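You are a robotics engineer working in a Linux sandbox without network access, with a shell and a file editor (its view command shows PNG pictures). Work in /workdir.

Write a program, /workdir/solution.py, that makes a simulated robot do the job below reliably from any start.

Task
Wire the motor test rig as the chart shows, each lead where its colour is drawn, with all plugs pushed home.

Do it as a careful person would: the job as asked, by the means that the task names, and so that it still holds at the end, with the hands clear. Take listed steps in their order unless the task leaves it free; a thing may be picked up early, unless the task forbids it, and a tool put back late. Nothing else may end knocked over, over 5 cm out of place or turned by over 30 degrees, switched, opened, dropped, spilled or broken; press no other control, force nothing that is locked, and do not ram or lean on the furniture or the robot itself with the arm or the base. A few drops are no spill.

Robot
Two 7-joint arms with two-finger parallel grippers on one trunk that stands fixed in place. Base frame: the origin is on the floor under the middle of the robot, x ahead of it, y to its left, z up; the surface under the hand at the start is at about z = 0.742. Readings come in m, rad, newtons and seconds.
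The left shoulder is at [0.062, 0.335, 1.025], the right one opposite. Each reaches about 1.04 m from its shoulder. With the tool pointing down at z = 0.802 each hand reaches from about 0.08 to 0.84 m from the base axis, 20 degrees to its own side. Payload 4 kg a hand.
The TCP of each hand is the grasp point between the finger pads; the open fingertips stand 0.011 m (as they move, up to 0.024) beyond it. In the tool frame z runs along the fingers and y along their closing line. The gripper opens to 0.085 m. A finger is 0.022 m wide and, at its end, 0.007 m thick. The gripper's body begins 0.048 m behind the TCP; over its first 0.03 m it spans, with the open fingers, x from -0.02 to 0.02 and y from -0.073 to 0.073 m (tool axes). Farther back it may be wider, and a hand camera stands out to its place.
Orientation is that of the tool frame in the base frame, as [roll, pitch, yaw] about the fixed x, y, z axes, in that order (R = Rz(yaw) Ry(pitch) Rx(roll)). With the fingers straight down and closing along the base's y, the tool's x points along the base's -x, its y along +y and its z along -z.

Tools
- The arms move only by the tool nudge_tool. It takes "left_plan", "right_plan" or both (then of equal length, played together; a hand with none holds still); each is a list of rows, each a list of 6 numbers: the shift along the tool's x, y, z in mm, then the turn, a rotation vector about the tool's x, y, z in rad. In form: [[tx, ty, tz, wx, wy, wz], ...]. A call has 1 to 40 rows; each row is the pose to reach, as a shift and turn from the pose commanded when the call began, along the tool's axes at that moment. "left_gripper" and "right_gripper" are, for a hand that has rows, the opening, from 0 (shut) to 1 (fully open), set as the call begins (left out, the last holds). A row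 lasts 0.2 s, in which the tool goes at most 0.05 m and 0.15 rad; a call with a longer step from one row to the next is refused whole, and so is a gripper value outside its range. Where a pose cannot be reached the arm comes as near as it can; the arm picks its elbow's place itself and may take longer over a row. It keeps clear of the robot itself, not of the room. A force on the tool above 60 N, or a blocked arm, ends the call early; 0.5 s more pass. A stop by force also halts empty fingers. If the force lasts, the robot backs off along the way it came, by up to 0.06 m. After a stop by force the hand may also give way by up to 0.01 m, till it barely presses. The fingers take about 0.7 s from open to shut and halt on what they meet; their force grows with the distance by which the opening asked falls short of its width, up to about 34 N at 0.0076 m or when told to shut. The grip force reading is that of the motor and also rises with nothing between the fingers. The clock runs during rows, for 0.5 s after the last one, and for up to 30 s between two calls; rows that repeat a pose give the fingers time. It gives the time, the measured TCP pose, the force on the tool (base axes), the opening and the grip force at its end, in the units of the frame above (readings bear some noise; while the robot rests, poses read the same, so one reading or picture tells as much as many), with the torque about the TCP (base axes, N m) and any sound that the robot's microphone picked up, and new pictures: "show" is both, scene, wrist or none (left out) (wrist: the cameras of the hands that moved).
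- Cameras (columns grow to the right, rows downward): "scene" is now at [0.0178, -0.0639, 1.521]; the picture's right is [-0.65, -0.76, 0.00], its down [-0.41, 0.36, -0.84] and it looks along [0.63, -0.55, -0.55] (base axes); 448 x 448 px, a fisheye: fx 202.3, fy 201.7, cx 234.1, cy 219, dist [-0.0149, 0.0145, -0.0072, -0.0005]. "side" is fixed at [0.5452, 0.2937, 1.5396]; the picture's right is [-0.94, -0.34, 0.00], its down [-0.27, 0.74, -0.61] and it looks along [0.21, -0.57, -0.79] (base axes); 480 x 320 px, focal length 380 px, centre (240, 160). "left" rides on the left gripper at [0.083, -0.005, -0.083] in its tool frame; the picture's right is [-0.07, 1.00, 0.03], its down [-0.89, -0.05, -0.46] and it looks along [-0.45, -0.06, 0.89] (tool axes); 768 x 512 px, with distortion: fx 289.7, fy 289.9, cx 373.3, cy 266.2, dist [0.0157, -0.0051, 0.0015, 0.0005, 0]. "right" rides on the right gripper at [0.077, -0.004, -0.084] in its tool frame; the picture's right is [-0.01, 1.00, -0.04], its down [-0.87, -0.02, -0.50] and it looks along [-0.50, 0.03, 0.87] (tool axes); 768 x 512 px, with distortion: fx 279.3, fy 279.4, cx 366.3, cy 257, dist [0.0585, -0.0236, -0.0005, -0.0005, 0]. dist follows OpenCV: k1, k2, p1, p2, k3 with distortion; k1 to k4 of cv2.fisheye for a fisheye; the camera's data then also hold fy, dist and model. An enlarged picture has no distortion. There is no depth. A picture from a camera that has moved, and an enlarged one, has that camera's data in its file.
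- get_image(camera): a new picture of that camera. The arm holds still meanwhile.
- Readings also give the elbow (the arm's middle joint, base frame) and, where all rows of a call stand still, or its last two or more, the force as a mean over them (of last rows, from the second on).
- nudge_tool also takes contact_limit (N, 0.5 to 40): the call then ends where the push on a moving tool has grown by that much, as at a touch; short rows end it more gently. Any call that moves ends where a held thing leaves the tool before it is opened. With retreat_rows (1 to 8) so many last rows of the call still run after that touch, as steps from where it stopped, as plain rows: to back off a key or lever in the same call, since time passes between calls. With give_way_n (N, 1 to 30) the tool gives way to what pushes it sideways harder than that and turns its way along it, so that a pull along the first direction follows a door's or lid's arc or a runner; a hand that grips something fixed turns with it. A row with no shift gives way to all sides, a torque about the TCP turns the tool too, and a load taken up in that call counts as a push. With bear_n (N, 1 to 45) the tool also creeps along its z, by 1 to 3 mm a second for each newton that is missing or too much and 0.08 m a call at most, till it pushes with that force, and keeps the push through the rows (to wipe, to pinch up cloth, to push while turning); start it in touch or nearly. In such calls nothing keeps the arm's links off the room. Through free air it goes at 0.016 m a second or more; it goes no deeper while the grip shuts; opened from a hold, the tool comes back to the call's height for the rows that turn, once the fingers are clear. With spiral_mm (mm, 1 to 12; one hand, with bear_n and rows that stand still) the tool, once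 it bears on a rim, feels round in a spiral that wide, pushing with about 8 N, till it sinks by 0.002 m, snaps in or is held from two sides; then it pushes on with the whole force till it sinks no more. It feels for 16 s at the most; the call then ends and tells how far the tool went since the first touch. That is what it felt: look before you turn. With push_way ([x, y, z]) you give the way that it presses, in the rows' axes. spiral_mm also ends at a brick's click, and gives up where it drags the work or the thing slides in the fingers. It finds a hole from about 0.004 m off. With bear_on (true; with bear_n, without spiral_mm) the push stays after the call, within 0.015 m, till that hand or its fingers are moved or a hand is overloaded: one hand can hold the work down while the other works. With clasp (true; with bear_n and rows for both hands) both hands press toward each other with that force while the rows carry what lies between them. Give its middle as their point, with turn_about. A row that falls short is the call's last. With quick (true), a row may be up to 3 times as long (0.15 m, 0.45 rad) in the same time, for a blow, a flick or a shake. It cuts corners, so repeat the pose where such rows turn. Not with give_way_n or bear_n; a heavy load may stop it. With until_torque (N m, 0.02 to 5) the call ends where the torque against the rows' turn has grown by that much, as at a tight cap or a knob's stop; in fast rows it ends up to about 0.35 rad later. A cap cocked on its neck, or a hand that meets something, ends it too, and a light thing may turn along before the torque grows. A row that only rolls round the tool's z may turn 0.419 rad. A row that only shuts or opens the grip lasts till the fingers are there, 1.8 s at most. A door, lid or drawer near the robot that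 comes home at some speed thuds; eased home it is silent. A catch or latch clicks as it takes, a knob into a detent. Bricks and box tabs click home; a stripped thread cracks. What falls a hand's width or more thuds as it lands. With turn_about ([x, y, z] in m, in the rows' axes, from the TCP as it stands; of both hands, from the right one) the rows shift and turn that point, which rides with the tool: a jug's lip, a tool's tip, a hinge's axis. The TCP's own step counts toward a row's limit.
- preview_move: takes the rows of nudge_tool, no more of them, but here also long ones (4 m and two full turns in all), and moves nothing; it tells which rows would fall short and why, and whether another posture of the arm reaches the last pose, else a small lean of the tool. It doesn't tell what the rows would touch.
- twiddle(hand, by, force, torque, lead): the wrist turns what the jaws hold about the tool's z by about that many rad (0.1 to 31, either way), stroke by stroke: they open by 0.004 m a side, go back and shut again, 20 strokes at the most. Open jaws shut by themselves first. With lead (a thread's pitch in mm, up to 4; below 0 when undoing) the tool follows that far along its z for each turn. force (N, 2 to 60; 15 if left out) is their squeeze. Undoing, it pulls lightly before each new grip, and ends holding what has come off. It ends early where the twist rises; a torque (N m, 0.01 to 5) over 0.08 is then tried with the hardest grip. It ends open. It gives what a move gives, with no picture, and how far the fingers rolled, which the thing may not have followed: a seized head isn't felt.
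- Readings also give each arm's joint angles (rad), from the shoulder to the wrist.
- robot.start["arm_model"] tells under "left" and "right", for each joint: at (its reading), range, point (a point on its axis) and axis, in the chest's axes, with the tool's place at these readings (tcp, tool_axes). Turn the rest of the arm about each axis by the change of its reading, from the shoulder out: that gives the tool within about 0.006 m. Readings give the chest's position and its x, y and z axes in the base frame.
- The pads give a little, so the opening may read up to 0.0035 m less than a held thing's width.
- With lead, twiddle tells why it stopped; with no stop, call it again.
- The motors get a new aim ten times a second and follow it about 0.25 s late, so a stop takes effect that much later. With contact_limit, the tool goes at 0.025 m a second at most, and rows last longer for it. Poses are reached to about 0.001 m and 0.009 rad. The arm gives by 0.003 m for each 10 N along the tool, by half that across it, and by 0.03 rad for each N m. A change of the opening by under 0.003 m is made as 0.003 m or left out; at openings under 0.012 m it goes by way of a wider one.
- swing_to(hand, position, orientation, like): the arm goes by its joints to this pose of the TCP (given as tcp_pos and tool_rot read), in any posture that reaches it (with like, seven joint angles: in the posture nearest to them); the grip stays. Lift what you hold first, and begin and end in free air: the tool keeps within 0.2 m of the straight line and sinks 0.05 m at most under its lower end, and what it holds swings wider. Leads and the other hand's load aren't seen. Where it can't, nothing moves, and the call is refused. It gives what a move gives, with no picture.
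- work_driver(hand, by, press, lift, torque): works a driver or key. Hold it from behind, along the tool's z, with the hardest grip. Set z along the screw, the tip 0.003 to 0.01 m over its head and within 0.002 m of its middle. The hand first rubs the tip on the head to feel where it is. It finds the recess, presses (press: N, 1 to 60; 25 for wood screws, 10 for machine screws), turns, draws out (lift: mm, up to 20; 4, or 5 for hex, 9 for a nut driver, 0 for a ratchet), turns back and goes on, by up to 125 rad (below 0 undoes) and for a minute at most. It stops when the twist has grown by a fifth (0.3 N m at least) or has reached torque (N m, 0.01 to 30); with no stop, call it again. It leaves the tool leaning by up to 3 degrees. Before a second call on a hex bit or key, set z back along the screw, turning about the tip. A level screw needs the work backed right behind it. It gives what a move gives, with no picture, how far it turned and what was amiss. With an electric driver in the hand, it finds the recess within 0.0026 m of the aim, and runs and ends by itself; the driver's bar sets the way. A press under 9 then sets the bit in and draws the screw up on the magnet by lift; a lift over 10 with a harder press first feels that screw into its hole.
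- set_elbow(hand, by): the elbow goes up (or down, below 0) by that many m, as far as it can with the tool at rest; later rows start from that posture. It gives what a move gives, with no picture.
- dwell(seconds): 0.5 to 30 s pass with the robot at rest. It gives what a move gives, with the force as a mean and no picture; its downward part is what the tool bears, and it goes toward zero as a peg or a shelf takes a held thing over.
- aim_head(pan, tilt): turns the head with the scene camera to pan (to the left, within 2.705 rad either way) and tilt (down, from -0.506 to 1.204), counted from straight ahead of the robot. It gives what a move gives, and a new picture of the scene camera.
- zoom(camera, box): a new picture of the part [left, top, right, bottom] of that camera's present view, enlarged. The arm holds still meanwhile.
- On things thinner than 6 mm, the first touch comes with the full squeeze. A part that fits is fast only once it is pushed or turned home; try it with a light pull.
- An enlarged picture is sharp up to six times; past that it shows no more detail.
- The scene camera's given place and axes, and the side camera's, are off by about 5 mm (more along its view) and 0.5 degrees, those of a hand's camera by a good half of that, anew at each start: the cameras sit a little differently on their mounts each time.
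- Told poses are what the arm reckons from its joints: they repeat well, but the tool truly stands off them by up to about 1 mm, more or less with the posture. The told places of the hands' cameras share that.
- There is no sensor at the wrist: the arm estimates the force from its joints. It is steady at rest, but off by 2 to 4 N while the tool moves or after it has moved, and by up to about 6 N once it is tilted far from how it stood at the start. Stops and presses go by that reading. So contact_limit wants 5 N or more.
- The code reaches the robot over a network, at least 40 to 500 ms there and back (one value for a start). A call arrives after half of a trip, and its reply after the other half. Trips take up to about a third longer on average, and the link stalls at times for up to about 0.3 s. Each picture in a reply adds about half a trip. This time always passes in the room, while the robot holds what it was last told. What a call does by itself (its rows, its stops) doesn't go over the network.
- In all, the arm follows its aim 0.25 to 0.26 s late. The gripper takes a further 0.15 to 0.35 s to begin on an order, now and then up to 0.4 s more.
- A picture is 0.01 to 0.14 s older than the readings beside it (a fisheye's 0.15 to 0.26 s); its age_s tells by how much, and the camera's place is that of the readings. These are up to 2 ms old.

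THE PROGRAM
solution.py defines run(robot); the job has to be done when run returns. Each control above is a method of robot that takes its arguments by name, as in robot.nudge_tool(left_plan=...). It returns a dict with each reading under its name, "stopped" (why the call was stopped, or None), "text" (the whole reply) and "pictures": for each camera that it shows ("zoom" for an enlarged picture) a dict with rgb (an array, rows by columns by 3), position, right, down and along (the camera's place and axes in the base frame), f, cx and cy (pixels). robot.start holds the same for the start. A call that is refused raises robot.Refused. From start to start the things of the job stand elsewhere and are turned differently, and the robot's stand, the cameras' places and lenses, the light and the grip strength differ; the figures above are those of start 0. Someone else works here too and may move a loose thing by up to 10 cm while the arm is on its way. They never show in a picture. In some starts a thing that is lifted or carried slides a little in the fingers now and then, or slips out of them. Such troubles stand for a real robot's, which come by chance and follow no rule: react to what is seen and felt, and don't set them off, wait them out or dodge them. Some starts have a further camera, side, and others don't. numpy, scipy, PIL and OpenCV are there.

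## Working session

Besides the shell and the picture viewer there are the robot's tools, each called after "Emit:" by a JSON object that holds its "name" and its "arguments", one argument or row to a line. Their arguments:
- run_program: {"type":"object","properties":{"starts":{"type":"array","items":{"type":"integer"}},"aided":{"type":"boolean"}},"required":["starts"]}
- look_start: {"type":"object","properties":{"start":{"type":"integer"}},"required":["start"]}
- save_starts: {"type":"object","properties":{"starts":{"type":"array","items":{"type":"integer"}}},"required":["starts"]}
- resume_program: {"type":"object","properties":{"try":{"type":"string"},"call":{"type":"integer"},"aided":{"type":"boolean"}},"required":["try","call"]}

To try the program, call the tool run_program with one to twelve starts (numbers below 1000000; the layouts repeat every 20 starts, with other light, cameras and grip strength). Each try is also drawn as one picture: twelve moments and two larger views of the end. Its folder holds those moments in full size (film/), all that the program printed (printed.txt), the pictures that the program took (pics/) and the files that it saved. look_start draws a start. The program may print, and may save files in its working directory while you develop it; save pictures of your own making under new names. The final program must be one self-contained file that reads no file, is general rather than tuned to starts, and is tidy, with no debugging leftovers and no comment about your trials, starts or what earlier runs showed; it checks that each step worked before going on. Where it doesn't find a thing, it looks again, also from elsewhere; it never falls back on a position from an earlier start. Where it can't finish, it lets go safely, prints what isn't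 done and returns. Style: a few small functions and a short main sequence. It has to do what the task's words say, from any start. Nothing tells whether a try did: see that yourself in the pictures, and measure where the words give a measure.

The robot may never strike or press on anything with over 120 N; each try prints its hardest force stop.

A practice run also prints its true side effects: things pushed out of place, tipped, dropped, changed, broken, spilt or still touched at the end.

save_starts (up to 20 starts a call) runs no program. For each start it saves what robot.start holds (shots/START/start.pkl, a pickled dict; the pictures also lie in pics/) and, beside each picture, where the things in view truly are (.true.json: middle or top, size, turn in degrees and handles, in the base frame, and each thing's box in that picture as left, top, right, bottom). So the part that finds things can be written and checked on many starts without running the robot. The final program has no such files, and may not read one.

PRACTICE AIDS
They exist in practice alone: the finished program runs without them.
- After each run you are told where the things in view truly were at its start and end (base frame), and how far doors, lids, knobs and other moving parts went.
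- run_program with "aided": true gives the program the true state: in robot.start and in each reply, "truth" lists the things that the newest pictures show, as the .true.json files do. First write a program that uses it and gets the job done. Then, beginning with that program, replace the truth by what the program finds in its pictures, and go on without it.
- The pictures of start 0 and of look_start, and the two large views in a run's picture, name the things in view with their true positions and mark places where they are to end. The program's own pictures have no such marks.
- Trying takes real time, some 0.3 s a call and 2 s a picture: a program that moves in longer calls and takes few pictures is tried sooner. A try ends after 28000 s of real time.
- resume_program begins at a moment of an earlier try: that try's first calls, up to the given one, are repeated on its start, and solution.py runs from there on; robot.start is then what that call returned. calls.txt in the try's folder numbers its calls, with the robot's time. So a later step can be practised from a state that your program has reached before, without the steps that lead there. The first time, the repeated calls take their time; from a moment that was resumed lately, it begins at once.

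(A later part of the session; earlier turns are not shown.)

```bash
cd /workdir; cat dev/src/70_hands.py; cat dev/src/80_job.py
```

```text
# ---------------------------------------------------------------- handling plugs

CARRY_HEIGHT, HOIST_HEIGHT = 125, 440


def close_gently(arm):
    """Shuts the fingers in stages, drawing back by as much as their tips reach out meanwhile."""
    for opening in np.arange(arm.width - 10, 20, -10):
        if arm.width < opening + 11:
            arm.move(arm.aim @ pose((fingertip(arm.width) - fingertip(opening)) * Z))
        arm.grip(opening)
    arm.grip(0)


def pick(arm, grasp, tolerance):
    """Takes a plug, if the fingers come that near their aim, and lifts it a little. Returns its pose in the hand."""
    arm.grip(grasp.opening)
    arm.travel(arm.above(grasp.tool, max(CARRY_HEIGHT, grasp.tool[2, 3] + 45)))
    arm.move(pose(30 * Z) @ grasp.tool)
    if arm.move(grasp.tool, step=4, contact_limit=8):
        if apart(arm.tool, grasp.tool)[0] > tolerance:
            raise Setback('something is in the way of the fingers')
        arm.move(pose(Z) @ arm.aim)
    close_gently(arm)
    miss = difference(arm.tool, grasp.tool)[0] * [1, 0, 1]
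    if arm.width < (6 if grasp.opening > 16 else 1.5):
        let_go(arm)
        raise Setback('the fingers missed the plug')
    lift, pull = (45, 40) if (grasp.tool @ grasp.held)[2, 2] < -0.9 else (22, SNAG)     # an upright plug may sit tight
    arm.move(pose(lift * Z) @ arm.aim, step=5, contact_limit=pull)
    return pose(miss) @ grasp.held


def see_in_hand(arm, held, colour):
    """The pose in the hand of a plug that is held by its body, as the hand's camera sees it unless cords hide it."""
    if not 9 < arm.width < 18:
        raise Setback('the plug has slipped')
    view = arm.picture(carry(arm.tool @ held, 15 * Z)[0], 45)
    view.camera = np.linalg.inv(arm.tool) @ view.camera
    matcher = Matcher(view, arm.grey, held[:3, 3])

    def judge(poses, blur):
        shift, slant, roll = (np.linalg.norm(poses[:, :3, i] - held[:3, i], axis=1) for i in (3, 2, 1))
        doubt = np.log1p(shift ** 2 / 2 + (slant / 0.07) ** 2) + (roll / 0.6) ** 2 + poses[:, 1, 3] ** 2 / 3
        # A brightly lit end alone looks like a whole plug that is seen end on.
        end_on = ramp(np.linalg.norm(unit(poses[:, :3, 3] - view.camera[:3, 3]) - poses[:, :3, 2], axis=1), 0.18, 0.09)
        return matcher.fits(poses, colour, blur) - (0.05 + 0.13 * end_on) * doubt

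    pivot = carry(held, GRIP * Z)
    starts = np.r_[pose(pivot, np.outer(range(-32, 33, 4), Y)) @ pose(-pivot) @ held,
                   nudged(held, RANDOM.normal(size=(16, 7)) * np.outer(range(16), (0.3, 0, 0.3, 0, 0.7, 0, 1.5)))]
    poses = refine(judge, starts, (1.5, 0.3, 1.5, 0, 4, 0, 6), (1.5, 1, 1, 0.7, 0.5, 0.3, 0.3, 0.2))
    best = best_apart(judge, poses, 0.5, 1)
    return best[0] if judge(best, 0.5)[0] > 0.25 else held


def let_go(arm, play=PLAY):
    """Opens the fingers and draws them out from under any cord."""
    arm.grip(min(arm.width + play, FULL_OPENING))
    arm.move(pose(25 * Z) @ arm.aim, step=7)
    arm.move(pose(15 * Z) @ arm.aim @ pose(-30 * Z), step=10, opening=min(arm.width + 20, FULL_OPENING))
    arm.rise(CARRY_HEIGHT + 15)


def withdraw(arm):
    """Gently puts down what the hand holds, right where it is, and lifts the open hand clear."""
    if arm.holding:
        drop = min(arm.terrain.finger_gaps(arm.tool, arm.width + PLAY, 5), arm.terrain.room(arm.tool))
        arm.move(pose(-max(drop - 6, 0) * Z) @ arm.aim, step=5, contact_limit=SNAG)
    if arm.shut:        # even empty fingers may have shut round a cord
        let_go(arm)
    arm.rise(CARRY_HEIGHT + 15)


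def laying_poses(arm, held, spot):
    """Tool poses that lay the held plug on a spot, and their costs: low where it lies flat and points away."""
    inward = arm.inward(spot)
    turn, lean, aside = np.transpose(list(product(range(0, 360, 20), range(-10, 51, 10), range(-40, 41, 10))))
    leans = pose(turn=np.outer(lean, np.cross(Z, inward)) + np.outer(aside, inward))
    tools = leans @ pose(turn=np.outer(turn, Z)) @ pose(turn=180 * X)
    tools[:, :3, 3] = spot - (tools @ held)[:, :3, 3]
    lift = 1.5 - np.minimum(arm.terrain.gaps(tools @ held, PLUG_POINTS, 1),
                            arm.terrain.finger_gaps(tools, arm.width + PLAY, 3))
    tools[:, 2, 3] += lift
    pins = (tools @ held)[:, :3, 2]
    costs = lift / 4 + 1.5 * (pins @ inward + 1) ** 2 + 3 * abs(pins[:, 2]) + 99 * (arm.terrain.room(tools) < 8)
    return [(costs[i] + 0.8 * arm.posture(tools[i])[1] + 0.2 * reach_cost(arm, tools[i]), tools[i])
            for i in np.argsort(costs)[:500]]


def lay_down(arm, held, spot):
    """Lays the held plug on a spot. Returns its pose there."""
    cost, tool = min(laying_poses(arm, held, spot), key=lambda choice: choice[0])
    if cost > 99:
        raise Setback('there is no way to lay the plug down')
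    arm.travel(arm.above(tool, spot[2] + 85), contact_limit=SNAG)
    if not arm.holding:
        raise Setback('the plug has left the fingers')
    arm.move(tool, step=5, contact_limit=8)
    laid = arm.tool @ held
    let_go(arm)
    return laid


def put_aside(arm, held, spots):
    """Lays the held plug on a spot or, where cords hold it back, nearer to the sockets. Returns where it was left."""
    place = arm.tool[:3, 3]
    for spot in [*spots, np.clip(place, (-280, 170, 0), (280, 170, 0)), LEDGES[abs(LEDGES - place)[:, 0].argmin()]]:
        if arm.holding:
            with suppress(Setback):
                return lay_down(arm, held, spot)
    left = arm.tool @ held
    withdraw(arm)
    return pose(-arm.terrain.gaps(left, PLUG_POINTS, 1) * Z) @ left


def hoist(arm, spot):
    """Lifts a whole lead clear by the held plug and lets it hang over the mat, beside a spot."""
    arm.rise(HOIST_HEIGHT - 100, contact_limit=SNAG)
    tools = pose(turn=np.outer((0, 20, 40, 60), np.cross(Z, arm.inward(spot)))) @ arm.aim
    for place in (arm.aim[:2, 3], spot[:2] - [200 * np.sign(spot[0]), 0]):
        tools[:, :3, 3] = *place, HOIST_HEIGHT
        arm.travel(min(tools, key=lambda tool: arm.posture(tool)[1]), contact_limit=SNAG)


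def insert(arm, grasp, colour, socket):
    """Puts the held plug into a socket as far as it goes freely, feeling for the hole if need be, and lets go."""
    held = see_in_hand(arm, grasp.held, colour)
    plan = min(insertions(arm, grasp._replace(held=held), [socket], leeway=4), key=COST, default=None)
    if plan is None:
        raise Setback('the plug has turned too far in the fingers')
    arm.travel(pose(60 * Z) @ plan.seated @ np.linalg.inv(held), contact_limit=SNAG)
    arm.snapped = False
    for width, enough in ((3, 8.5), (5, 12)):
        arm.move(pose(34 * Z) @ plan.seated @ np.linalg.inv(held), step=5, contact_limit=SNAG)
        held = see_in_hand(arm, held, colour)
        tool = plan.seated @ np.linalg.inv(held)
        if arm.terrain.gaps(tool, HAND_POINTS, 5) < -3:
            break
        arm.move(pose(23 * Z) @ tool, step=4, contact_limit=8)
        arm.move(arm.aim @ np.linalg.inv(arm.tool) @ tool, step=1.5, contact_limit=7)
        if 7.5 < arm.tool[2, 3] - tool[2, 3] < 24:
            arm.play([arm.aim] * 3, bear_n=16, spiral_mm=width, push_way=(-arm.aim[2, :3]).tolist())
        if arm.snapped or arm.tool[2, 3] - tool[2, 3] < enough:
            return let_go(arm, 5)
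    arm.move(pose(45 * Z) @ arm.aim, step=5, contact_limit=SNAG)
    raise Setback('the pin did not find the socket')


def point_at(arm, place):
    """Brings the shut fingers over a place, as upright as they reach. Returns the pose in which they would touch it."""
    inward = arm.inward(place)
    tools = [facing(place, -Z - lean * inward, -inward) @ pose(-fingertip(0) * Z) for lean in (0, 0.1, 0.2, 0.3, 0.45)]
    tool = next((tool for tool in tools if reach_cost(arm, tool) < np.inf), tools[-1])
    arm.travel(arm.above(tool, CARRY_HEIGHT + (10 if arm.shut else 45)))
    if not arm.shut:
        arm.grip(0)
    if arm.holding:
        raise Setback('a cord is between the fingers')
    arm.move(pose(20 * Z) @ tool)
    return tool


def tip_height(arm, place):
    """How high the shut fingers' tips stand over a place."""
    return (place - carry(arm.tool, fingertip(0) * Z)[0]) @ arm.tool[:3, 2] - 5 * abs(arm.tool[:2, 2]).sum()


def push_in(arm, place, low):
    """Loads the plug under the fingers little by little, only lightly while it could tip over. Tells if it gave way.

    The arm strays outward under load, so it is led inward, and it rocks from side to side lest the pin bind.
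    Once the plug snaps in or stands that low, it gets little more load, lest a cord under it be crushed.
    """
    start, inward = arm.aim, arm.inward(place)
    aside, most, sliding, arm.snapped = 0.7 * np.cross(inward, Z), 43, False, False
    for step in range(1, 23):
        stopped = arm.move(pose(step * (0.4 * inward - 2 * Z) + aside) @ start, step=1)
        proud = tip_height(arm, place)
        if sliding := sliding or arm.snapped or proud < low:
            most = min(most, max(arm.push + 5.5, 19))
        else:
            aside = -aside
        if stopped or proud < 0.3 or arm.push > np.interp(proud, (6.5, 9), (most, 15)):
            break
    return sliding


def press(arm, socket, firm):
    """Presses a socket's plug in with the shut fingers and feels if it stays home, wiping off cords that lie on it.

    Only a firm press gives its whole force to a plug that is nearly home and does not budge.
    Returns how far the plug stands proud: 0 if it is home, None if there is no plug.
    """
    place, inward = SOCKETS[socket] + 30 * Z, arm.inward(SOCKETS[socket])
    tool, pushed = point_at(arm, place), False
    for wipe in (0, 11, -11, 0, None):
        arm.move(pose(-13 * Z) @ tool, step=3, contact_limit=8)
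        proud = tip_height(arm, place)
        if proud < 1 or wipe is None or (proud > 12.5 if wipe else pushed):
            return None if proud < -2 else 0 if proud < 1 else proud
        if wipe:
            arm.move(pose(13 * inward + wipe * np.cross(inward, Z) - 2 * Z) @ arm.aim, step=4)
            arm.move(pose(8 * Z) @ arm.aim, step=4)
        else:
            pushed = push_in(arm, place, min(proud - 0.8, 3.2) if firm else 3.2)
        arm.move(pose((proud + 6) * Z) @ tool, step=8)


def twist(arm, socket, by):
    """Loosens a plug and turns it in its socket, so that its sleeve draws out a cord that is caught under it."""
    tool = facing(SOCKETS[socket] + (21 + FINGERTIP) * Z, -Z, Y)
    arm.grip(24)
    arm.travel(arm.above(tool, CARRY_HEIGHT))
    if not arm.move(tool, step=4, contact_limit=8):
        arm.grip(0)
        for lift in range(6, 20, 2):
            if arm.tool[2, 3] < tool[2, 3] + 4:
                arm.move(pose(lift * Z) @ tool, step=1.5)
        arm.move(pose(5 * Z) @ tool, step=2)
        arm.twiddle(by)
    let_go(arm, 4)


def feel_height(arm):
    """Corrects the rig's height by touching its top beside the nearest sockets, until two touches agree."""
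    heights = []
    for place in sorted(SOCKETS - 24 * Y, key=lambda place: np.linalg.norm(carry(arm.rig, place) - arm.shoulder))[:6]:
        arm.move(pose(-10 * Z) @ point_at(arm, place), step=1, contact_limit=8)
        height = tip_height(arm, place)
        arm.rise(CARRY_HEIGHT + 10)
        if abs(height) < 2.5 and any(abs(height - other) < 0.7 for other in heights):
            arm.rig = arm.rig @ pose(height * Z)
            return
        heights.append(height)


def clear_socket(arm, socket):
    """Pushes cords off a socket. Returns whether there were any."""
    for sweeps in range(3):
        way = cord_across(arm, socket)
        if way is None:
            return sweeps > 0
        way = way * (-1) ** (sweeps // 2) * [17, 21, 0]
        tool = point_at(arm, SOCKETS[socket] - way + Z)
        tool = pose((1 - arm.terrain.finger_gaps(tool, 0, 1)).clip(0, 6) * Z) @ tool
        arm.move(tool, step=4, contact_limit=8)
        arm.move(pose(2 * way) @ arm.aim, step=4, contact_limit=8)
        arm.rise(CARRY_HEIGHT + 10)
    return True


# ---------------------------------------------------------------- the job

PATIENCE = 8    # how many tries a plug gets before its lead is laid out afresh; a search of the bench counts as three
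TIME_ALLOWED = 9000     # seconds, after which no further lead is begun


class Job:
    """What is known of the work so far, and the arm that is at work."""

    def __init__(self, robot):
        self.robot, self.terrain = robot, Terrain()
        self.arms = [Arm(robot, side, self.terrain) for side in ('left', 'right')]
        self.arm = self.chart = None
        self.ready = []             # the arms that know just where the rig stands
        self.filled = set()         # sockets with their plug pushed home
        self.to_pull = {}           # sockets whose plug has to come out again, and how far it stands proud
        self.disturbed = set()      # sockets that have been worked on since they were last felt
        self.seen = []              # what may be loose plugs
        self.tried = []             # poses in which the tool has gripped, or of plugs that it could not grip
        self.patience = PATIENCE
        self.detour = 5             # the cost of laying a plug out: it grows when that was tried, and falls otherwise

    def get_bearings(self):
        for arm in self.arms:
            arm.park()
        rig = find_rig(self.robot)
        self.chart = read_chart(self.robot, rig)
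        for arm in self.arms:
            arm.rig = rig
        far, near = sorted(self.arms, key=lambda arm: -np.linalg.norm(carry(rig, 100 * Y) - arm.shoulder))
        self.attempt(self.prepare, far)
        self.prepare(near)
        for x in (-260, 0, 260):
            with suppress(Setback):
                self.scan(np.array([x, 150, 0]), 135, range(5))

    def prepare(self, arm):
        self.use(arm)
        calibrate(arm)
        feel_height(arm)
        self.ready.append(arm)

    def use(self, arm):
        """Sets an arm to work, with the other one out of its way."""
        if self.arm not in (None, arm):
            self.arm.park()
        self.arm = arm

    def open_sockets(self, colour):
        return [socket for socket in range(10) if self.chart[socket] == colour and socket not in self.filled]

    def open_colours(self):
        return set(filter(self.open_sockets, range(5)))

    def priority(self, colour):
        """How soon a lead is wired: sooner if it is black and so hard to find again, later if it would cover plugs."""
        left, right = SOCKETS[self.chart == colour, 0]
        others = self.open_colours() - {colour}
        covered = sum(left - 20 < plug.pose[0, 3] < right + 20 and plug.pose[1, 3] < 135
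                      for plug in distinct(self.seen) if plug.fit > 0.3 and plug.colour in others)
        urgency = max((self.urgency(plug) for plug in self.seen if plug.colour == colour), default=0)
        return urgency + 0.2 * (colour == 0) - 0.12 * covered

    def tries(self, plug):
        return sum(np.linalg.norm((tool - plug.pose)[:2, 3]) < 25 for tool in self.tried)

    def urgency(self, plug):
        """Sure, untried plugs go first; of those, the ones that would be dragged, get covered or hold a lead back."""
        far = ramp(np.linalg.norm(SOCKETS[self.chart == plug.colour] - plug.pose[:3, 3], axis=1).min(), 200, 500)
        in_front, upright = plug.pose[1, 3] < 135, plug.pose[2, 2] < -0.9
        return min(plug.fit, 0.55) - 0.06 * self.tries(plug) + 0.3 * far + 0.07 * in_front + 0.25 * upright

    def scan(self, target, radius, colours):
        """Renews what is known of the plugs round a place. Returns the pictures' matchers and the plugs found."""
        self.seen = [plug for plug in self.seen
                     if plug.colour not in colours or np.linalg.norm(plug.pose[:2, 3] - target[:2]) > 52]
        matchers, space = look_round(self.arm, target, radius), self.terrain.space(target, 1.1 * radius, 0.85 * radius)
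        found = [plug for colour in colours for plug in find_plugs(matchers, self.terrain, space, colour)]
        found = distinct(plug for plug in found if plug.fit > 0.05 and not self.socket_under(plug) & self.filled)
        self.seen += found
        return matchers, found

    def socket_under(self, plug):
        return set(np.flatnonzero(np.linalg.norm(SOCKETS + 20 * Z - plug.pose[:3, 3], axis=1) < 13))

    def inspect(self, colour, least):
        """Looks closely at the likeliest plugs of a colour, until one fits that well at least.

        Returns it with points on the cords and plugs round it, or None.
        """
        def likely(plugs):
            plugs = [plug for plug in plugs if plug.colour == colour and plug.fit - 0.04 * self.tries(plug) > least]
            return sorted(plugs, key=self.urgency, reverse=True)

        for _ in range(4):
            for rough in likely(self.seen)[:1]:
                matchers, found = self.scan(rough.pose[:3, 3], 62, self.open_colours())
                for plug in likely(plug for plug in found if apart(plug.pose, rough.pose)[0] < 15 + 35 * plug.fit):
                    others = [carry(other.pose, PLUG_POINTS) for other in found
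                              if other is not plug and other.fit > 0.3]
                    return plug, np.concatenate([cord_points(matchers, plug.pose)] + others)

    def locate(self, colour):
        """Inspects the next plug of a colour. Where none is known the bench is searched, and poorer fits will do."""
        for socket in self.to_pull.keys() & self.open_sockets(colour):
            return standing_plug(self.arm, self.terrain, colour, SOCKETS[socket] + (15 + self.to_pull[socket]) * Z)
        middle = SOCKETS[self.chart == colour, 0].mean() + RANDOM.uniform(-40, 40)
        places = [(middle + x, y, 0) for x, y in product((0, -250, 250, -500, 500), (110, 20, 250))
                  if abs(middle + x) < 400]
        places.sort(key=lambda place: np.hypot(place[0] - middle, 2.2 * (place[1] - 110)))
        for place, least in zip([None] + places, np.linspace(0.3, 0.06, 1 + len(places))):
            with suppress(Setback):
                if place:
                    self.patience -= 3 / len(places)
                    self.scan(np.array(place), 125, [colour])
                if found := self.inspect(colour, least):
                    return found
        raise Setback(f'no {COLOURS[colour]} plug was found')

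    def plan(self, colour):
        """Finds a plug and plans what to do with it, changing arms if the other one does much better."""
        for change in (5, np.inf):
            plug, clutter = self.locate(colour)
            candidates = grasps(self.terrain, plug.pose, clutter, self.tried)
            sockets = [] if self.socket_under(plug) else self.open_sockets(colour)
            plans = {arm: best_plan(arm, candidates, sockets, self.detour) for arm in self.ready}
            arm = min(plans, key=lambda arm: min(plans[arm].cost, 99) + (0 if arm is self.arm else change))
            if arm is self.arm:
                break
            self.use(arm)
        if plans[arm].grasp is None:
            self.tried.append(plug.pose)
            raise Setback('the plug cannot be gripped where it lies')
        return plug, plans[arm]

    def advance(self, colour, hoisting):
        """Puts a plug of a colour into its socket, or lays it where that can be done."""
        plug, plan = self.plan(colour)
        if plan.socket is not None and apart(plug.pose, plan.seated)[0] > 40 and clear_socket(self.arm, plan.socket):
            plug, plan = self.plan(colour)
        arm, sockets = self.arm, np.flatnonzero(self.chart == colour)
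        halfway = (SOCKETS[sockets].mean(0) + plug.pose[:3, 3]) / 2
        anchor = next((SOCKETS[socket] for socket in sockets if socket in self.filled), halfway)
        spots = [free_spot(arm, anchor)] if plan.socket is None else []
        self.tried.append(plan.grasp.tool)
        self.detour += 1.5 if spots else -1.5
        self.disturbed |= self.socket_under(plug)
        held = pick(arm, plan.grasp, 9 if spots else 4)
        self.seen = [other for other in self.seen if other is not plug]
        with suppress(Setback):
            arm.rise(CARRY_HEIGHT, contact_limit=SNAG)
            if not spots:
                self.disturbed.add(plan.socket)
                return insert(arm, plan.grasp._replace(held=held), colour, plan.socket)
            if hoisting:
                hoist(arm, spots[0])
        self.seen.append(Plug(put_aside(arm, held, spots), colour, 1))

    def push_home(self, socket):
        """Presses a socket's plug home, if it has one, turning it to and fro if it stays proud. Notes the outcome."""
        for turns, by in enumerate((1.7, -3.4, 5.1, -6.8, None)):
            proud = press(self.arm, socket, firm=turns > 1)
            self.note(socket, proud == 0, proud)
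            self.arm.rise(CARRY_HEIGHT + 10)
            if not (by and proud and proud < 9):
                break
            twist(self.arm, socket, by)
        if proud is None:       # its lead may hang on the fingers
            self.arm.grip(30)
            self.arm.rise(300, contact_limit=25)

    def note(self, socket, done, proud):
        """Notes that a socket is done, or else that it is empty (proud is None) or that its plug has to come out."""
        self.filled.discard(socket)
        self.to_pull.pop(socket, None)
        if done:
            self.filled.add(socket)
            self.start_afresh()
        elif proud is None:     # its plug may lie beside it
            self.seen.append(Plug(facing(SOCKETS[socket], X, Y), self.chart[socket], 0.4))
        else:
            self.to_pull[socket] = proud
        self.terrain.chart(self.filled)

    def start_afresh(self):
        self.tried, self.patience, self.detour = [], PATIENCE, 5

    def attempt(self, step, *arguments):
        """Does a step and tells whether it worked. If not, the hand gently puts down what it holds and draws back."""
        with suppress(Setback, self.robot.Refused):
            step(*arguments)
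            return True
        for arm in self.arms:
            with suppress(Setback, self.robot.Refused):
                withdraw(arm)
        return False

    def try_plug(self, colour, hoisting=False):
        self.attempt(self.advance, colour, hoisting)
        while self.disturbed:
            self.attempt(self.push_home, self.disturbed.pop())

    def wire(self, colour):
        """Works on a lead. Where an end stays caught, the other end is unplugged to draw it free, then a neighbour."""
        own = set(np.flatnonzero(self.chart == colour))
        for holders in (own, self.filled - own, set()):
            self.start_afresh()
            while self.open_sockets(colour) and self.patience > 0:
                self.patience -= 1
                self.try_plug(colour)
            if self.open_sockets(colour) and holders & self.filled:
                empty = self.open_sockets(colour)[0]
                socket = min(holders & self.filled, key=lambda socket: abs(socket - empty) + 2 * RANDOM.random())
                self.note(socket, False, 0)
                self.try_plug(self.chart[socket], hoisting=socket in own)

    def wire_all(self):
        """Works on each open lead, then feels every socket, since cords can pull plugs out. Tells if all are home."""
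        waiting = self.open_colours()
        while waiting and self.arm.time < TIME_ALLOWED:
            colour = max(waiting, key=self.priority)
            waiting.remove(colour)
            self.wire(colour)
        return all([self.attempt(self.push_home, socket) for socket in range(10)]) and not self.open_colours()

    def report(self):
        missing = [socket + 1 for socket in range(10) if socket not in self.filled]
        if missing:
            print(f'Not done: no plug is home in the sockets {missing}, counted from the supply.')
        else:
            print('All plugs are home.')


def run(robot):
    job = Job(robot)
    if any(job.attempt(job.get_bearings) for _ in range(3)):
        for _ in range(4):
            if job.wire_all():
                break
    for arm in job.arms:
        job.attempt(arm.park)
    job.report()
```

```bash
cd /workdir; cat > dev/probe.py <<'EOF'
def run(robot):
    s = robot.start
    print(s['text'])
    for k, v in s.items():
        if k not in ('text', 'pictures', 'arm_model', 'truth'):
            print(k, v)
EOF
cp dev/probe.py solution.py
```

```text
(no output)
```

Emit:
{"name": "resume_program", "arguments": {
  "try": "046_start802",
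  "call": 1146
}}

```text
start 802: the program ran to its end; ended at 2365 s after 0 calls; force stops 0; side effects: tr yellow lead a is still touched; picture: runs/048_start802/film.png
truly, at the start (base frame, m): black lead middle [0.865, -0.175, 0.737]; black plug middle [0.868, -0.234, 0.737], turned -108.0 degrees; black plug middle [0.828, -0.137, 0.737], turned 91.0 degrees; red lead middle [0.778, -0.262, 0.734]; red plug middle [0.759, -0.079, 0.737], turned -84.0 degrees; red plug middle [0.779, -0.431, 0.737], turned 29.0 degrees; orange lead middle [0.686, -0.439, 0.75]; orange plug middle [0.672, -0.354, 0.741], turned -116.0 degrees; orange plug middle [0.618, -0.539, 0.738], turned 67.0 degrees; yellow lead middle [0.747, -0.567, 0.75]; yellow plug middle [0.696, -0.513, 0.737], turned -115.0 degrees; yellow plug middle [0.696, -0.61, 0.737], turned 97.0 degrees; blue lead middle [0.69, -0.391, 0.744]; blue plug middle [0.75, -0.234, 0.737], turned 21.0 degrees; blue plug middle [0.621, -0.521, 0.752], turned 154.0 degrees; knurled nut middle [0.586, 0.127, 0.738], turned -142.0 degrees
truly, at the end (base frame, m): black lead middle [0.612, -0.238, 0.777]; black plug middle [0.572, -0.332, 0.777], turned 166.0 degrees; black plug middle [0.614, -0.127, 0.777], turned -115.0 degrees; red lead middle [0.698, -0.197, 0.759]; red plug middle [0.761, -0.105, 0.737], turned -86.0 degrees; red plug middle [0.607, -0.166, 0.777], turned -115.0 degrees; orange lead middle [0.601, -0.309, 0.78]; orange plug middle [0.569, -0.369, 0.778], turned -97.0 degrees; orange plug middle [0.6, -0.258, 0.782], turned 139.0 degrees; yellow lead middle [0.606, -0.533, 0.778]; yellow plug middle [0.543, -0.526, 0.789], turned -163.0 degrees; yellow plug middle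 [0.681, -0.601, 0.737], turned -123.0 degrees; blue lead middle [0.688, -0.357, 0.741]; blue plug middle [0.744, -0.247, 0.737], turned 143.0 degrees; blue plug middle [0.662, -0.329, 0.737], turned -164.0 degrees; wiring chart middle [0.953, -0.506, 0.863], turned -102.0 degrees
time_s: 2364.7
left_tcp_pos: [0.3096, 0.6298, 1.1167]
left_tool_rot: [3.14, 0.003, 0.004]
left_wrist_force: [-1.4, 0.6, 2.8]
left_ft_torque: [-0.09, -0.44, -0.12]
left_width: 0.0281
left_grasp_force: 0.1
left_joint angles: [-0.536, 0.185, 0.433, 1.438, -0.075, 1.538, 0.962]
left_elbow: [0.126, 0.3761, 1.4378]
right_tcp_pos: [0.5406, -0.5157, 0.8383]
right_tool_rot: [-3.133, -0.009, -0.375]
right_wrist_force: [-0.9, 1.8, -0.4]
right_ft_torque: [-0.2, 0.08, 0.01]
right_width: 0.0
right_grasp_force: 68.1
right_joint angles: [-0.45, 0.703, -0.12, 1.559, 0.091, 0.878, -0.075]
right_elbow: [0.302, -0.4531, 1.3462]
right joints allow a turn about the tool's z of: [3.84, -3.84]
chest position: [0.0, -0.0001, 1.0248]
chest axes: [[1.0, 0.0, 0.0], [0.0, 1.0, 0.0], [0.0, 0.0, 1.0]]
head pan, tilt: [-0.367, 0.539]
stopped in row 5 (right hand): the force on the tool changed by as much as was asked; the commanded pose now lies on the row's line, as far along as the tool got
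stopped stopped in row 5 (right hand): the force on the tool changed by as much as was asked; the commanded pose now lies on the row's line, as far along as the tool got
time_s 2364.7
left_tcp_pos [0.3096, 0.6298, 1.1167]
left_tool_rot [3.14, 0.003, 0.004]
left_wrist_force [-1.4, 0.6, 2.8]
left_ft_torque [-0.09, -0.44, -0.12]
left_width 0.0281
left_grasp_force 0.1
left_joint angles [-0.536, 0.185, 0.433, 1.438, -0.075, 1.538, 0.962]
left_elbow [0.126, 0.3761, 1.4378]
right_tcp_pos [0.5406, -0.5157, 0.8383]
right_tool_rot [-3.133, -0.009, -0.375]
right_wrist_force [-0.9, 1.8, -0.4]
right_ft_torque [-0.2, 0.08, 0.01]
right_width 0.0
right_grasp_force 68.1
right_joint angles [-0.45, 0.703, -0.12, 1.559, 0.091, 0.878, -0.075]
right_elbow [0.302, -0.4531, 1.3462]
right joints allow a turn about the tool's z of [3.84, -3.84]
chest position [0.0, -0.0001, 1.0248]
chest axes [[1.0, 0.0, 0.0], [0.0, 1.0, 0.0], [0.0, 0.0, 1.0]]
head pan, tilt [-0.367, 0.539]
stopped in row 5 (right hand) the force on the tool changed by as much as was asked; the commanded pose now lies on the row's line, as far along as the tool got
```

```bash
cd /workdir; cp dev/old/solution045.py solution.py
```

```text
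(no output)
```

```bash
cd /workdir; wc -l runs/046_start802/calls.txt; awk 'NR>=1146{d=$2-p; if(NR>1146) printf "%s:%s%.1f ", $1, substr($4,1,1), d; p=$2}' runs/046_start802/calls.txt; cp dev/probe.py solution.py
```

```text
1356 runs/046_start802/calls.txt
1147:n1.2 1148:n1.2 1149:n5.9 1150:n3.2 1151:z0.1 1152:n3.2 1153:z0.1 1154:n2.7 1155:z0.1 1156:n3.3 1157:z0.1 1158:n2.9 1159:z0.1 1160:n3.1 1161:z0.1 1162:n3.9 1163:z0.2 1164:n1.2 1165:n3.2 1166:n2.8 1167:n1.4 1168:n2.5 1169:n0.7 1170:n1.4 1171:n1.7 1172:n3.4 1173:n7.6 1174:n3.0 1175:n1.0 1176:n1.4 1177:n1.6 1178:n1.0 1179:n2.5 1180:n3.4 1181:z0.1 1182:n2.8 1183:z0.1 1184:n2.7 1185:z0.1 1186:n5.1 1187:z0.1 1188:n1.5 1189:n2.6 1190:n2.6 1191:n1.2 1192:n2.2 1193:n1.4 1194:n1.7 1195:n4.4 1196:z0.1 1197:n5.7 1198:n4.6 1199:n1.8 1200:z0.1 1201:n1.4 1202:n2.7 1203:n17.2 1204:n1.8 1205:z0.1 1206:n1.4 1207:n2.1 1208:n5.7 1209:n1.2 1210:n1.4 1211:n1.7 1212:n0.8 1213:n2.6 1214:n2.4 1215:n1.4 1216:n1.1 1217:n2.2 1218:n1.2 1219:n1.2 1220:n1.2 1221:n1.2 1222:n1.2 1223:n1.2 1224:n1.2 1225:n1.2 1226:n1.2 1227:n1.2 1228:n1.2 1229:n1.2 1230:n1.4 1231:n2.2 1232:n1.0 1233:n1.6 1234:z0.1 1235:n2.4 1236:s3.9 1237:z0.1 1238:n2.8 1239:z0.1 1240:n5.2 1241:s0.8 1242:n2.1 1243:n1.8 1244:s3.1 1245:z0.1 1246:n1.5 1247:z0.1 1248:n2.0 1249:z0.1 1250:n4.3 1251:z0.1 1252:n2.6 1253:s3.2 1254:z0.1 1255:n2.4 1256:s2.8 1257:z0.1 1258:n5.0 1259:z0.1 1260:n2.5 1261:z0.1 1262:n1.8 1263:z0.1 1264:n3.8 1265:z0.1 1266:n1.3 1267:n2.0 1268:n1.8 1269:n1.2 1270:n2.2 1271:n1.4 1272:n1.6 1273:n3.6 1274:z0.1 1275:n2.6 1276:n2.3 1277:n1.8 1278:z0.1 1279:n1.4 1280:n3.1 1281:n8.5 1282:n1.2 1283:n1.4 1284:n1.4 1285:n0.8 1286:n2.2 1287:n2.2 1288:n1.4 1289:n1.0 1290:n2.2 1291:n1.2 1292:n1.2 1293:n1.2 1294:n1.2 1295:n1.2 1296:n1.2 1297:n1.2 1298:n1.1 1299:n1.2 1300:n1.2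 1301:n1.0 1302:n1.0 1303:n2.1 1304:n1.0 1305:n2.4 1306:n0.7 1307:n2.6 1308:n1.0 1309:n1.0 1310:n0.8 1311:n2.8 1312:n1.0 1313:n1.7 1314:n0.9 1315:n2.7 1316:n1.0 1317:n1.0 1318:n0.9 1319:n2.6 1320:n1.2 1321:n1.0 1322:n0.9 1323:n2.6 1324:n1.2 1325:n1.0 1326:n0.8 1327:n2.5 1328:n1.1 1329:n1.1 1330:n0.9 1331:n2.6 1332:n1.0 1333:n1.0 1334:n0.8 1335:n2.7 1336:n1.2 1337:n1.0 1338:n0.8 1339:n2.4 1340:n1.2 1341:n1.2 1342:n1.2 1343:n1.2 1344:n1.2 1345:n1.2 1346:n1.2 1347:n1.2 1348:n1.9 1349:n1.0 1350:n1.0 1351:n0.8 1352:n2.6 1353:n1.0 1354:n1.2 1355:n1.2 1356:n2.2 
```

Emit:
{"name": "resume_program", "arguments": {
  "try": "046_start802",
  "call": 1230
}}

```text
start 802: the program ran to its end; ended at 2547 s after 0 calls; force stops 0; side effects: none; picture: runs/049_start802/film.png
truly, at the start (base frame, m): black lead middle [0.865, -0.175, 0.737]; black plug middle [0.868, -0.234, 0.737], turned -108.0 degrees; black plug middle [0.828, -0.137, 0.737], turned 91.0 degrees; red lead middle [0.778, -0.262, 0.734]; red plug middle [0.759, -0.079, 0.737], turned -84.0 degrees; red plug middle [0.779, -0.431, 0.737], turned 29.0 degrees; orange lead middle [0.686, -0.439, 0.75]; orange plug middle [0.672, -0.354, 0.741], turned -116.0 degrees; orange plug middle [0.618, -0.539, 0.738], turned 67.0 degrees; yellow lead middle [0.747, -0.567, 0.75]; yellow plug middle [0.696, -0.513, 0.737], turned -115.0 degrees; yellow plug middle [0.696, -0.61, 0.737], turned 97.0 degrees; blue lead middle [0.69, -0.391, 0.744]; blue plug middle [0.75, -0.234, 0.737], turned 21.0 degrees; blue plug middle [0.621, -0.521, 0.752], turned 154.0 degrees; knurled nut middle [0.586, 0.127, 0.738], turned -142.0 degrees
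truly, at the end (base frame, m): black lead middle [0.612, -0.238, 0.777]; black plug middle [0.614, -0.127, 0.777], turned -115.0 degrees; red lead middle [0.698, -0.197, 0.759]; red plug middle [0.761, -0.105, 0.737], turned -86.0 degrees; red plug middle [0.607, -0.166, 0.777], turned -115.0 degrees; orange lead middle [0.601, -0.309, 0.78]; orange plug middle [0.6, -0.258, 0.782], turned 139.0 degrees; yellow lead middle [0.606, -0.533, 0.778]; yellow plug middle [0.543, -0.526, 0.789], turned -163.0 degrees; yellow plug middle [0.681, -0.601, 0.737], turned -123.0 degrees; blue lead middle [0.688, -0.357, 0.741]; wiring chart middle [0.953, -0.506, 0.863], turned -102.0 degrees
time_s: 2546.9
left_tcp_pos: [0.3096, 0.6297, 1.1167]
left_tool_rot: [3.14, 0.003, 0.002]
left_wrist_force: [0.1, 0.9, 0.5]
left_ft_torque: [-0.1, -0.1, 0.04]
left_width: 0.0281
left_grasp_force: 0.1
left_joint angles: [-0.536, 0.185, 0.431, 1.438, -0.075, 1.538, 0.962]
left_elbow: [0.126, 0.3761, 1.4378]
right_tcp_pos: [0.7518, -0.5772, 0.9642]
right_tool_rot: [-2.709, -0.775, -0.665]
right_wrist_force: [0.3, -0.1, 1.2]
right_ft_torque: [-0.13, 0.26, -0.03]
right_width: 0.0
right_grasp_force: 68.1
right_joint angles: [-0.565, 0.677, -0.164, 1.548, -1.08, 0.225, 0.977]
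right_elbow: [0.279, -0.4751, 1.3532]
right joints allow a turn about the tool's z of: [4.189, -4.189]
chest position: [0.0, -0.0001, 1.0248]
chest axes: [[1.0, 0.0, 0.0], [0.0, 1.0, 0.0], [0.0, 0.0, 1.0]]
head pan, tilt: [-0.367, 0.539]
stopped None
time_s 2546.9
left_tcp_pos [0.3096, 0.6297, 1.1167]
left_tool_rot [3.14, 0.003, 0.002]
left_wrist_force [0.1, 0.9, 0.5]
left_ft_torque [-0.1, -0.1, 0.04]
left_width 0.0281
left_grasp_force 0.1
left_joint angles [-0.536, 0.185, 0.431, 1.438, -0.075, 1.538, 0.962]
left_elbow [0.126, 0.3761, 1.4378]
right_tcp_pos [0.7518, -0.5772, 0.9642]
right_tool_rot [-2.709, -0.775, -0.665]
right_wrist_force [0.3, -0.1, 1.2]
right_ft_torque [-0.13, 0.26, -0.03]
right_width 0.0
right_grasp_force 68.1
right_joint angles [-0.565, 0.677, -0.164, 1.548, -1.08, 0.225, 0.977]
right_elbow [0.279, -0.4751, 1.3532]
right joints allow a turn about the tool's z of [4.189, -4.189]
chest position [0.0, -0.0001, 1.0248]
chest axes [[1.0, 0.0, 0.0], [0.0, 1.0, 0.0], [0.0, 0.0, 1.0]]
head pan, tilt [-0.367, 0.539]
```

Emit:
{"name": "resume_program", "arguments": {
  "try": "046_start802",
  "call": 1265
}}

```text
start 802: the program ran to its end; ended at 2616 s after 0 calls; force stops 0; side effects: none; picture: runs/050_start802/film.png
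truly, at the start (base frame, m): black lead middle [0.865, -0.175, 0.737]; black plug middle [0.868, -0.234, 0.737], turned -108.0 degrees; black plug middle [0.828, -0.137, 0.737], turned 91.0 degrees; red lead middle [0.778, -0.262, 0.734]; red plug middle [0.759, -0.079, 0.737], turned -84.0 degrees; red plug middle [0.779, -0.431, 0.737], turned 29.0 degrees; orange lead middle [0.686, -0.439, 0.75]; orange plug middle [0.672, -0.354, 0.741], turned -116.0 degrees; orange plug middle [0.618, -0.539, 0.738], turned 67.0 degrees; yellow lead middle [0.747, -0.567, 0.75]; yellow plug middle [0.696, -0.513, 0.737], turned -115.0 degrees; yellow plug middle [0.696, -0.61, 0.737], turned 97.0 degrees; blue lead middle [0.69, -0.391, 0.744]; blue plug middle [0.75, -0.234, 0.737], turned 21.0 degrees; blue plug middle [0.621, -0.521, 0.752], turned 154.0 degrees; knurled nut middle [0.586, 0.127, 0.738], turned -142.0 degrees
truly, at the end (base frame, m): black lead middle [0.612, -0.238, 0.777]; black plug middle [0.572, -0.332, 0.777], turned 166.0 degrees; black plug middle [0.614, -0.127, 0.777], turned -115.0 degrees; red lead middle [0.698, -0.197, 0.759]; red plug middle [0.761, -0.105, 0.737], turned -86.0 degrees; red plug middle [0.607, -0.166, 0.777], turned -115.0 degrees; orange lead middle [0.601, -0.309, 0.78]; orange plug middle [0.569, -0.369, 0.778], turned -97.0 degrees; orange plug middle [0.6, -0.258, 0.782], turned 139.0 degrees; yellow lead middle [0.606, -0.533, 0.778]; yellow plug middle [0.543, -0.526, 0.789], turned -163.0 degrees; yellow plug middle [0.681, -0.601, 0.737], turned -123.0 degrees; blue lead middle [0.688, -0.357, 0.741]; blue plug middle [0.744, -0.247, 0.737], turned 143.0 degrees; blue plug middle [0.662, -0.329, 0.737],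 turned -164.0 degrees
6.29 times; it has an f, cx and cy of its own
stopped None
time_s 2616.2
left_tcp_pos [0.3096, 0.6299, 1.1165]
left_tool_rot [3.14, 0.003, 0.002]
left_wrist_force [-1.5, 2.3, 2.0]
left_ft_torque [-0.48, -0.28, 0.01]
left_width 0.0281
left_grasp_force 0.1
left_joint angles [-0.536, 0.187, 0.431, 1.438, -0.075, 1.539, 0.962]
left_elbow [0.126, 0.376, 1.438]
right_tcp_pos [0.5003, -0.4, 0.8827]
right_tool_rot [3.141, -0.208, -0.18]
right_wrist_force [-1.0, -0.3, -0.1]
right_ft_torque [-0.08, -0.03, -0.2]
right_width 0.0
right_grasp_force 68.6
right_joint angles [0.161, 0.415, 0.424, 1.986, -0.319, 0.585, 0.286]
right_elbow [0.231, -0.3081, 1.4088]
chest position [0.0, -0.0002, 1.0248]
chest axes [[1.0, -0.0001, 0.0], [0.0001, 1.0, 0.0], [0.0, 0.0, 1.0]]
head pan, tilt [-0.367, 0.539]
6.29 times; it has an f, cx and cy of its own
```

```bash
cd /workdir; grep -E "^(640|1146|1230|1265) " runs/046_start802/calls.txt; cat runs/046_start802/printed.txt; ls runs/046_start802; ls runs/046_start802/film
```

```text
640 1313.3 s nudge_tool
1146 2357.3 s nudge_tool
1230 2532.4 s nudge_tool
1265 2592.5 s zoom
All plugs are home.
calls.txt
film
film.png
pics
printed.txt
solution.py
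00_0s.png
01_47s.png
02_130s.png
03_231s.png
04_371s.png
05_708s.png
06_875s.png
07_1211s.png
08_1494s.png
09_1859s.png
10_2555s.png
11_2732s.png
```

```bash
cd /workdir; cp dev/old/solution045.py solution.py; cat dev/dbg.py | head -120; grep -h "passed its limit" runs/04[45]_*/log.txt | cut -c1-420
```

```text
# ---- development wrapper
import pickle as _pk, time as _tm, traceback as _tb
np.set_printoptions(precision=1, suppress=True, linewidth=200)
_L = open('log.txt', 'w'); _J = open('joints.txt', 'w'); _D = open('ev.pkl', 'wb'); _S = dict(t=0, n=0, views=[], text='', truth=None)
def _log(*a): print(f"[{_S['n']} {_S['t']:.0f}s]", *a, file=_L, flush=True)
def _pack(v): return dict(png=cv2.imencode('.jpg', v.rgb, [1, 96])[1], f=v.f, centre=v.centre, camera=v.camera)
def _ev(kind, **k): _pk.dump(dict(kind=kind, n=_S['n'], views=[_pack(v) for v in _S['views']], **k), _D); _D.flush()
def _wrap(owner, name, after=None, clear=False):
    old = owner[name] if isinstance(owner, dict) else getattr(owner, name)
    def new(*a, **k):
        if clear: _S['views'] = []
        r = old(*a, **k)
        after(r, *a, **k)
        return r
    owner.__setitem__(name, new) if isinstance(owner, dict) else setattr(owner, name, new)
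def _p(p): return f"{COLOURS[p.colour]} {p.fit:.2f} at {p.pose[:3,3]} pin {p.pose[:3,2]} sl {p.pose[:3,0]}"
def _slant(h): return round(np.degrees(np.arctan2(h[0, 2], h[2, 2])), 1)
_G = globals()
_wrap(Arm, 'picture', lambda r, *a: _S['views'].append(r))
_wrap(Setback, '__init__', lambda r, s, m: _log('SETBACK', m, '<', ' '.join(f.name for f in _tb.extract_stack()[-9:-2] if f.name not in ('new',))))
_sw = Arm.swing
def _swing(arm, tool, joints): _log('  swing', np.round(apart(arm.tool, tool)), arm.joints - joints, 'hold' * int(arm.holding), 'z', round(tool[2, 3]), 'lift', round(tool[2, 3] - _S['z'])); return _sw(arm, tool, joints)
_tp = Arm.take_posture
Arm.take_posture = lambda arm, tool, joints: (_S.update(z=tool[2, 3]), _tp(arm, tool, joints))
Arm.swing = _swing
def _play(r, arm, tools, *a, **k):
    if r or 'bear_n' in k or 'out of reach' in _S['text']:
        _log('  play', {x: k[x] for x in k if x != 'push_way'}, (r or '').split('hand): ')[-1].split(';')[0].replace('the force on the tool changed by as much as was asked', 'TOUCH').replace('it sank and bears again, or is held from two sides', 'SANK')[:80], 'OUT' * ('out of reach' in _S['text']), 'at', arm.tool[:3, 3], 'd', arm.tool[:3, 3] - tools[-1][:3, 3], 'F', arm.force @ arm.rig[:3, :3], 'w', round(arm.width, 1))
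_wrap(Arm, 'play', _play)
_wrap(_G, 'read_chart', lambda r, *a: _log('chart', r))
_wrap(_G, 'calibrate', lambda r, arm: (_log('calibrated', arm.side, arm.rig[:3, 3], arm.grey), _S.update(views=[]), _ev('cal', side=arm.side, rig=arm.rig, mount=arm.mount, grey=arm.grey)))
def _scan(r, job, target, radius, colours):
    if radius > 100: _log('SURVEY', target.round(), ' | '.join(f'{COLOURS[p.colour]} {p.fit:.2f} {p.pose[:3,3].round().astype(int)}' for p in r[1])); _ev('survey', plugs=[tuple(p) for p in r[1]], grey=job.arm.grey, target=target, colours=list(colours))
    else: _log('  scan', target.round(), ' | '.join(f'{COLOURS[p.colour]} {p.fit:.2f}' for p in r[1])); _ev('scan', plugs=[tuple(p) for p in r[1]], grey=job.arm.grey, target=target); _S['target'] = target
_wrap(Job, 'scan', _scan, True)
_wrap(_G, 'standing_plug', lambda *a: None, True)
_wrap(Job, 'locate', lambda r, job, c: (_log('INSPECT', job.arm.side, _p(r[0]), 'PULL' * bool(job.to_pull), 'moved', round(np.linalg.norm(_S['target'] - r[0].pose[:3, 3]))), _ev('inspect', plug=tuple(r[0]), rough=(pose(_S['target']), c, 1), clutter=np.float32(r[1]), grey=job.arm.grey, filled=job.filled)))
_wrap(Job, 'plan', lambda r, job, rough: (_log(f' plan {r[1].cost:.1f} grasp {r[1].grasp.cost:.1f} o{r[1].grasp.opening:.0f} sq{int(r[1].grasp.square)} slant', _slant(r[1].grasp.held), 'z', r[1].grasp.tool[:3, 2], 'socket', r[1].socket, None if r[1].socket is None else r[1].seated[:2, 0]), _S.update(views=[]), _ev('plan', grasp=tuple(r[1].grasp), socket=r[1].socket)))
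_wrap(_G, 'pick', lambda r, arm, g, t: _log(' picked w', round(arm.width, 1), 'miss', (r - g.held)[:3, 3], 'F', arm.force))
_wrap(Arm, 'read', lambda r, arm, reply: setattr(arm, 'force', np.array(reply[arm.side + '_wrist_force'])))
_th = tip_height; _S['steps'] = []
_wrap(_G, 'tip_height', lambda r, arm, p: _S['steps'].append(f"{arm.push:.0f}:{r:.1f}" + '*' * ('snap' in _S['text'].partition('heard:')[2])))
_pi = push_in
def push_in(arm, p, *a):
    _S['steps'] = _S['steps'][-1:]; r = _pi(arm, p, *a)
    _log('  pushed', round(_th(arm, p), 1), 'F', arm.push, r, *_S['steps']); return r
_wrap(Arm, 'twiddle', lambda r, arm, by: _log(' TWIST', by, [l for l in _S['text'].split('\n') if l.startswith(('fingers', 'stopped'))], round(arm.width, 1)))
_wrap(_G, 'put_aside', lambda r, *a: _log(' left', r[:3, 3]))
_wrap(_G, 'hoist', lambda *a: _log(' HOISTED'))
_wrap(Job, 'note', lambda r, j, s, d, p: s in j.to_pull and _log(' REJECT', s))
_wrap(Matcher, 'fits', lambda r, *a: _S.update(fit=r[0]))
_wrap(_G, 'see_in_hand', lambda r, arm, held, c: (_log(f" in hand {_S['fit']:.2f} d", (r - held)[:3, 3], 'tip(plug axes)', ((carry(r, TIP * Z) - carry(held, TIP * Z)) @ held[:3, :3])[0], 'slant', _slant(held), _slant(r), 'w', round(arm.width, 1)), _ev('hand', plug=(r, c, _S['fit']), held=held, grey=arm.grey, tool=arm.tool)), True)
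_wrap(_G, 'lay_down', lambda r, *a: _log(' laid', r[:3, 3], 'pin', r[:3, 2]))
_wrap(_G, 'press', lambda r, arm, s, *a, **k: _log(' PRESS', s, r if r is None else round(r, 1), 'h', round(tip_height(arm, SOCKETS[s] + 30 * Z), 1), arm.snapped))
_wrap(_G, 'cord_across', lambda r, arm, s: (r is None or _log(' CORD across', s, r), _ev('socket', socket=s, way=r)), True)
_wrap(_G, 'feel_height', lambda r, arm: (_log(' felt', arm.rig[2, 3]), _ev('cal', side=arm.side, rig=arm.rig, mount=arm.mount, grey=arm.grey)))
_wrap(Job, '__init__', lambda r, job, robot: _S.update(job=job))
class _R:
    def __init__(s, r): s._r = r
    def __getattr__(s, n):
        f = getattr(s._r, n)
        if n in ('start', 'Refused'): return f
        def call(**k):
            _S['n'] += 1
            if _S['t'] > _S.get('cap', 6000): raise TimeoutError
            try: r = f(**k)
            except s._r.Refused as e: _log('  REFUSED', n, str(e)[:300]); raise
            if r.get('stopped') and n != 'nudge_tool': _log('  STOPPED', n, r['stopped'][:200], _S['job'].arm and _S['job'].arm.tool[:3].tolist())
            _S['t'] = r.get('time_s', _S['t']); _S['text'] = r.get('text', '')
            if 'left_elbow' in r: print(_S['n'], _S['t'], n, int(bool(r.get('stopped'))), *[v for side in ('left', 'right') for key in ('_tcp_pos', '_tool_rot', '_elbow', '_wrist_force', '_joint angles') for v in r[side + key]], '/'.join(f.name for f in _tb.extract_stack()[-10:-1] if f.name not in ('new', '<lambda>', '_swing', 'play')), file=_J, flush=True)
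            for l in _S['text'].split('\n'):
                if 'sound' in l.lower() or 'heard' in l.lower(): _log('  ', l[:100])
            return r
        return call
_run = run
def run(robot):
    t = _tm.time()
    try: _run(_R(robot))
    except TimeoutError: print('TIME', sorted(_S['job'].filled))
    except Exception: _log(_tb.format_exc()); print(_tb.format_exc()[-600:])
    _S['cap'] = 1e9
    with suppress(Exception):
        assert "test" not in _G
        job = _S['job']; job.attempt(lambda: (_ for _ in ()).throw(Setback('end'))); _S['views'] = []
        for x in (-130, 130): job.arm.look(np.array([x, 70, 30]), 0.5 * Y - Z, 400, 150)
        _ev('end'); job.arm.park()
    _log('END real', round(_tm.time() - t), 'cpu', round(_tm.process_time())); print('sim', round(_S['t']), 'real', round(_tm.time() - t), 'cpu', round(_tm.process_time()))
[160 350s]   play {} the force on the tool passed its limit at 60 N (the readings are from after the   at [-220.9    0.3   93.9] d [-3.5  4.1 17.5] F [-0.4  0.   0.2] w 0.0
[810 1636s]   play {} the force on the tool passed its limit at 60 N (the readings are from after the   at [-115.7    0.5   93.9] d [-0.6  3.3 12.8] F [ 0.5  0.1 -0.1] w 0.0
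[900 1799s]   play {} the force on the tool passed its limit at 60 N (the readings are from after the   at [72.8  0.1 93.6] d [ 0.7  2.3 12.1] F [-0.2 -0.2  2.1] w 0.0
[750 1516s]   play {} the force on the tool passed its limit at 60 N (the readings are from after the   at [-13.8  -0.4  93.7] d [-2.5  3.1 18. ] F [-0.4 -1.1  2.3] w 0.0
[901 1746s]   play {} the force on the tool passed its limit at 60 N (the readings are from after the   at [219.1  -0.2  93.9] d [ 1.2  2.8 12.7] F [ 0.2 -1.   2.1] w 0.0
[250 592s]   play {} the force on the tool passed its limit at 60 N (the readings are from after the   at [-220.5   -1.7   95.4] d [-2.2  1.3 16.9] F [1.3 0.8 1.3] w 0.0
[970 2162s]   play {} the force on the tool passed its limit at 60 N (the readings are from after the   at [220.   -0.3  93.9] d [ 0.2  2.2 10.7] F [ 0.3 -0.9  1. ] w 0.0
```

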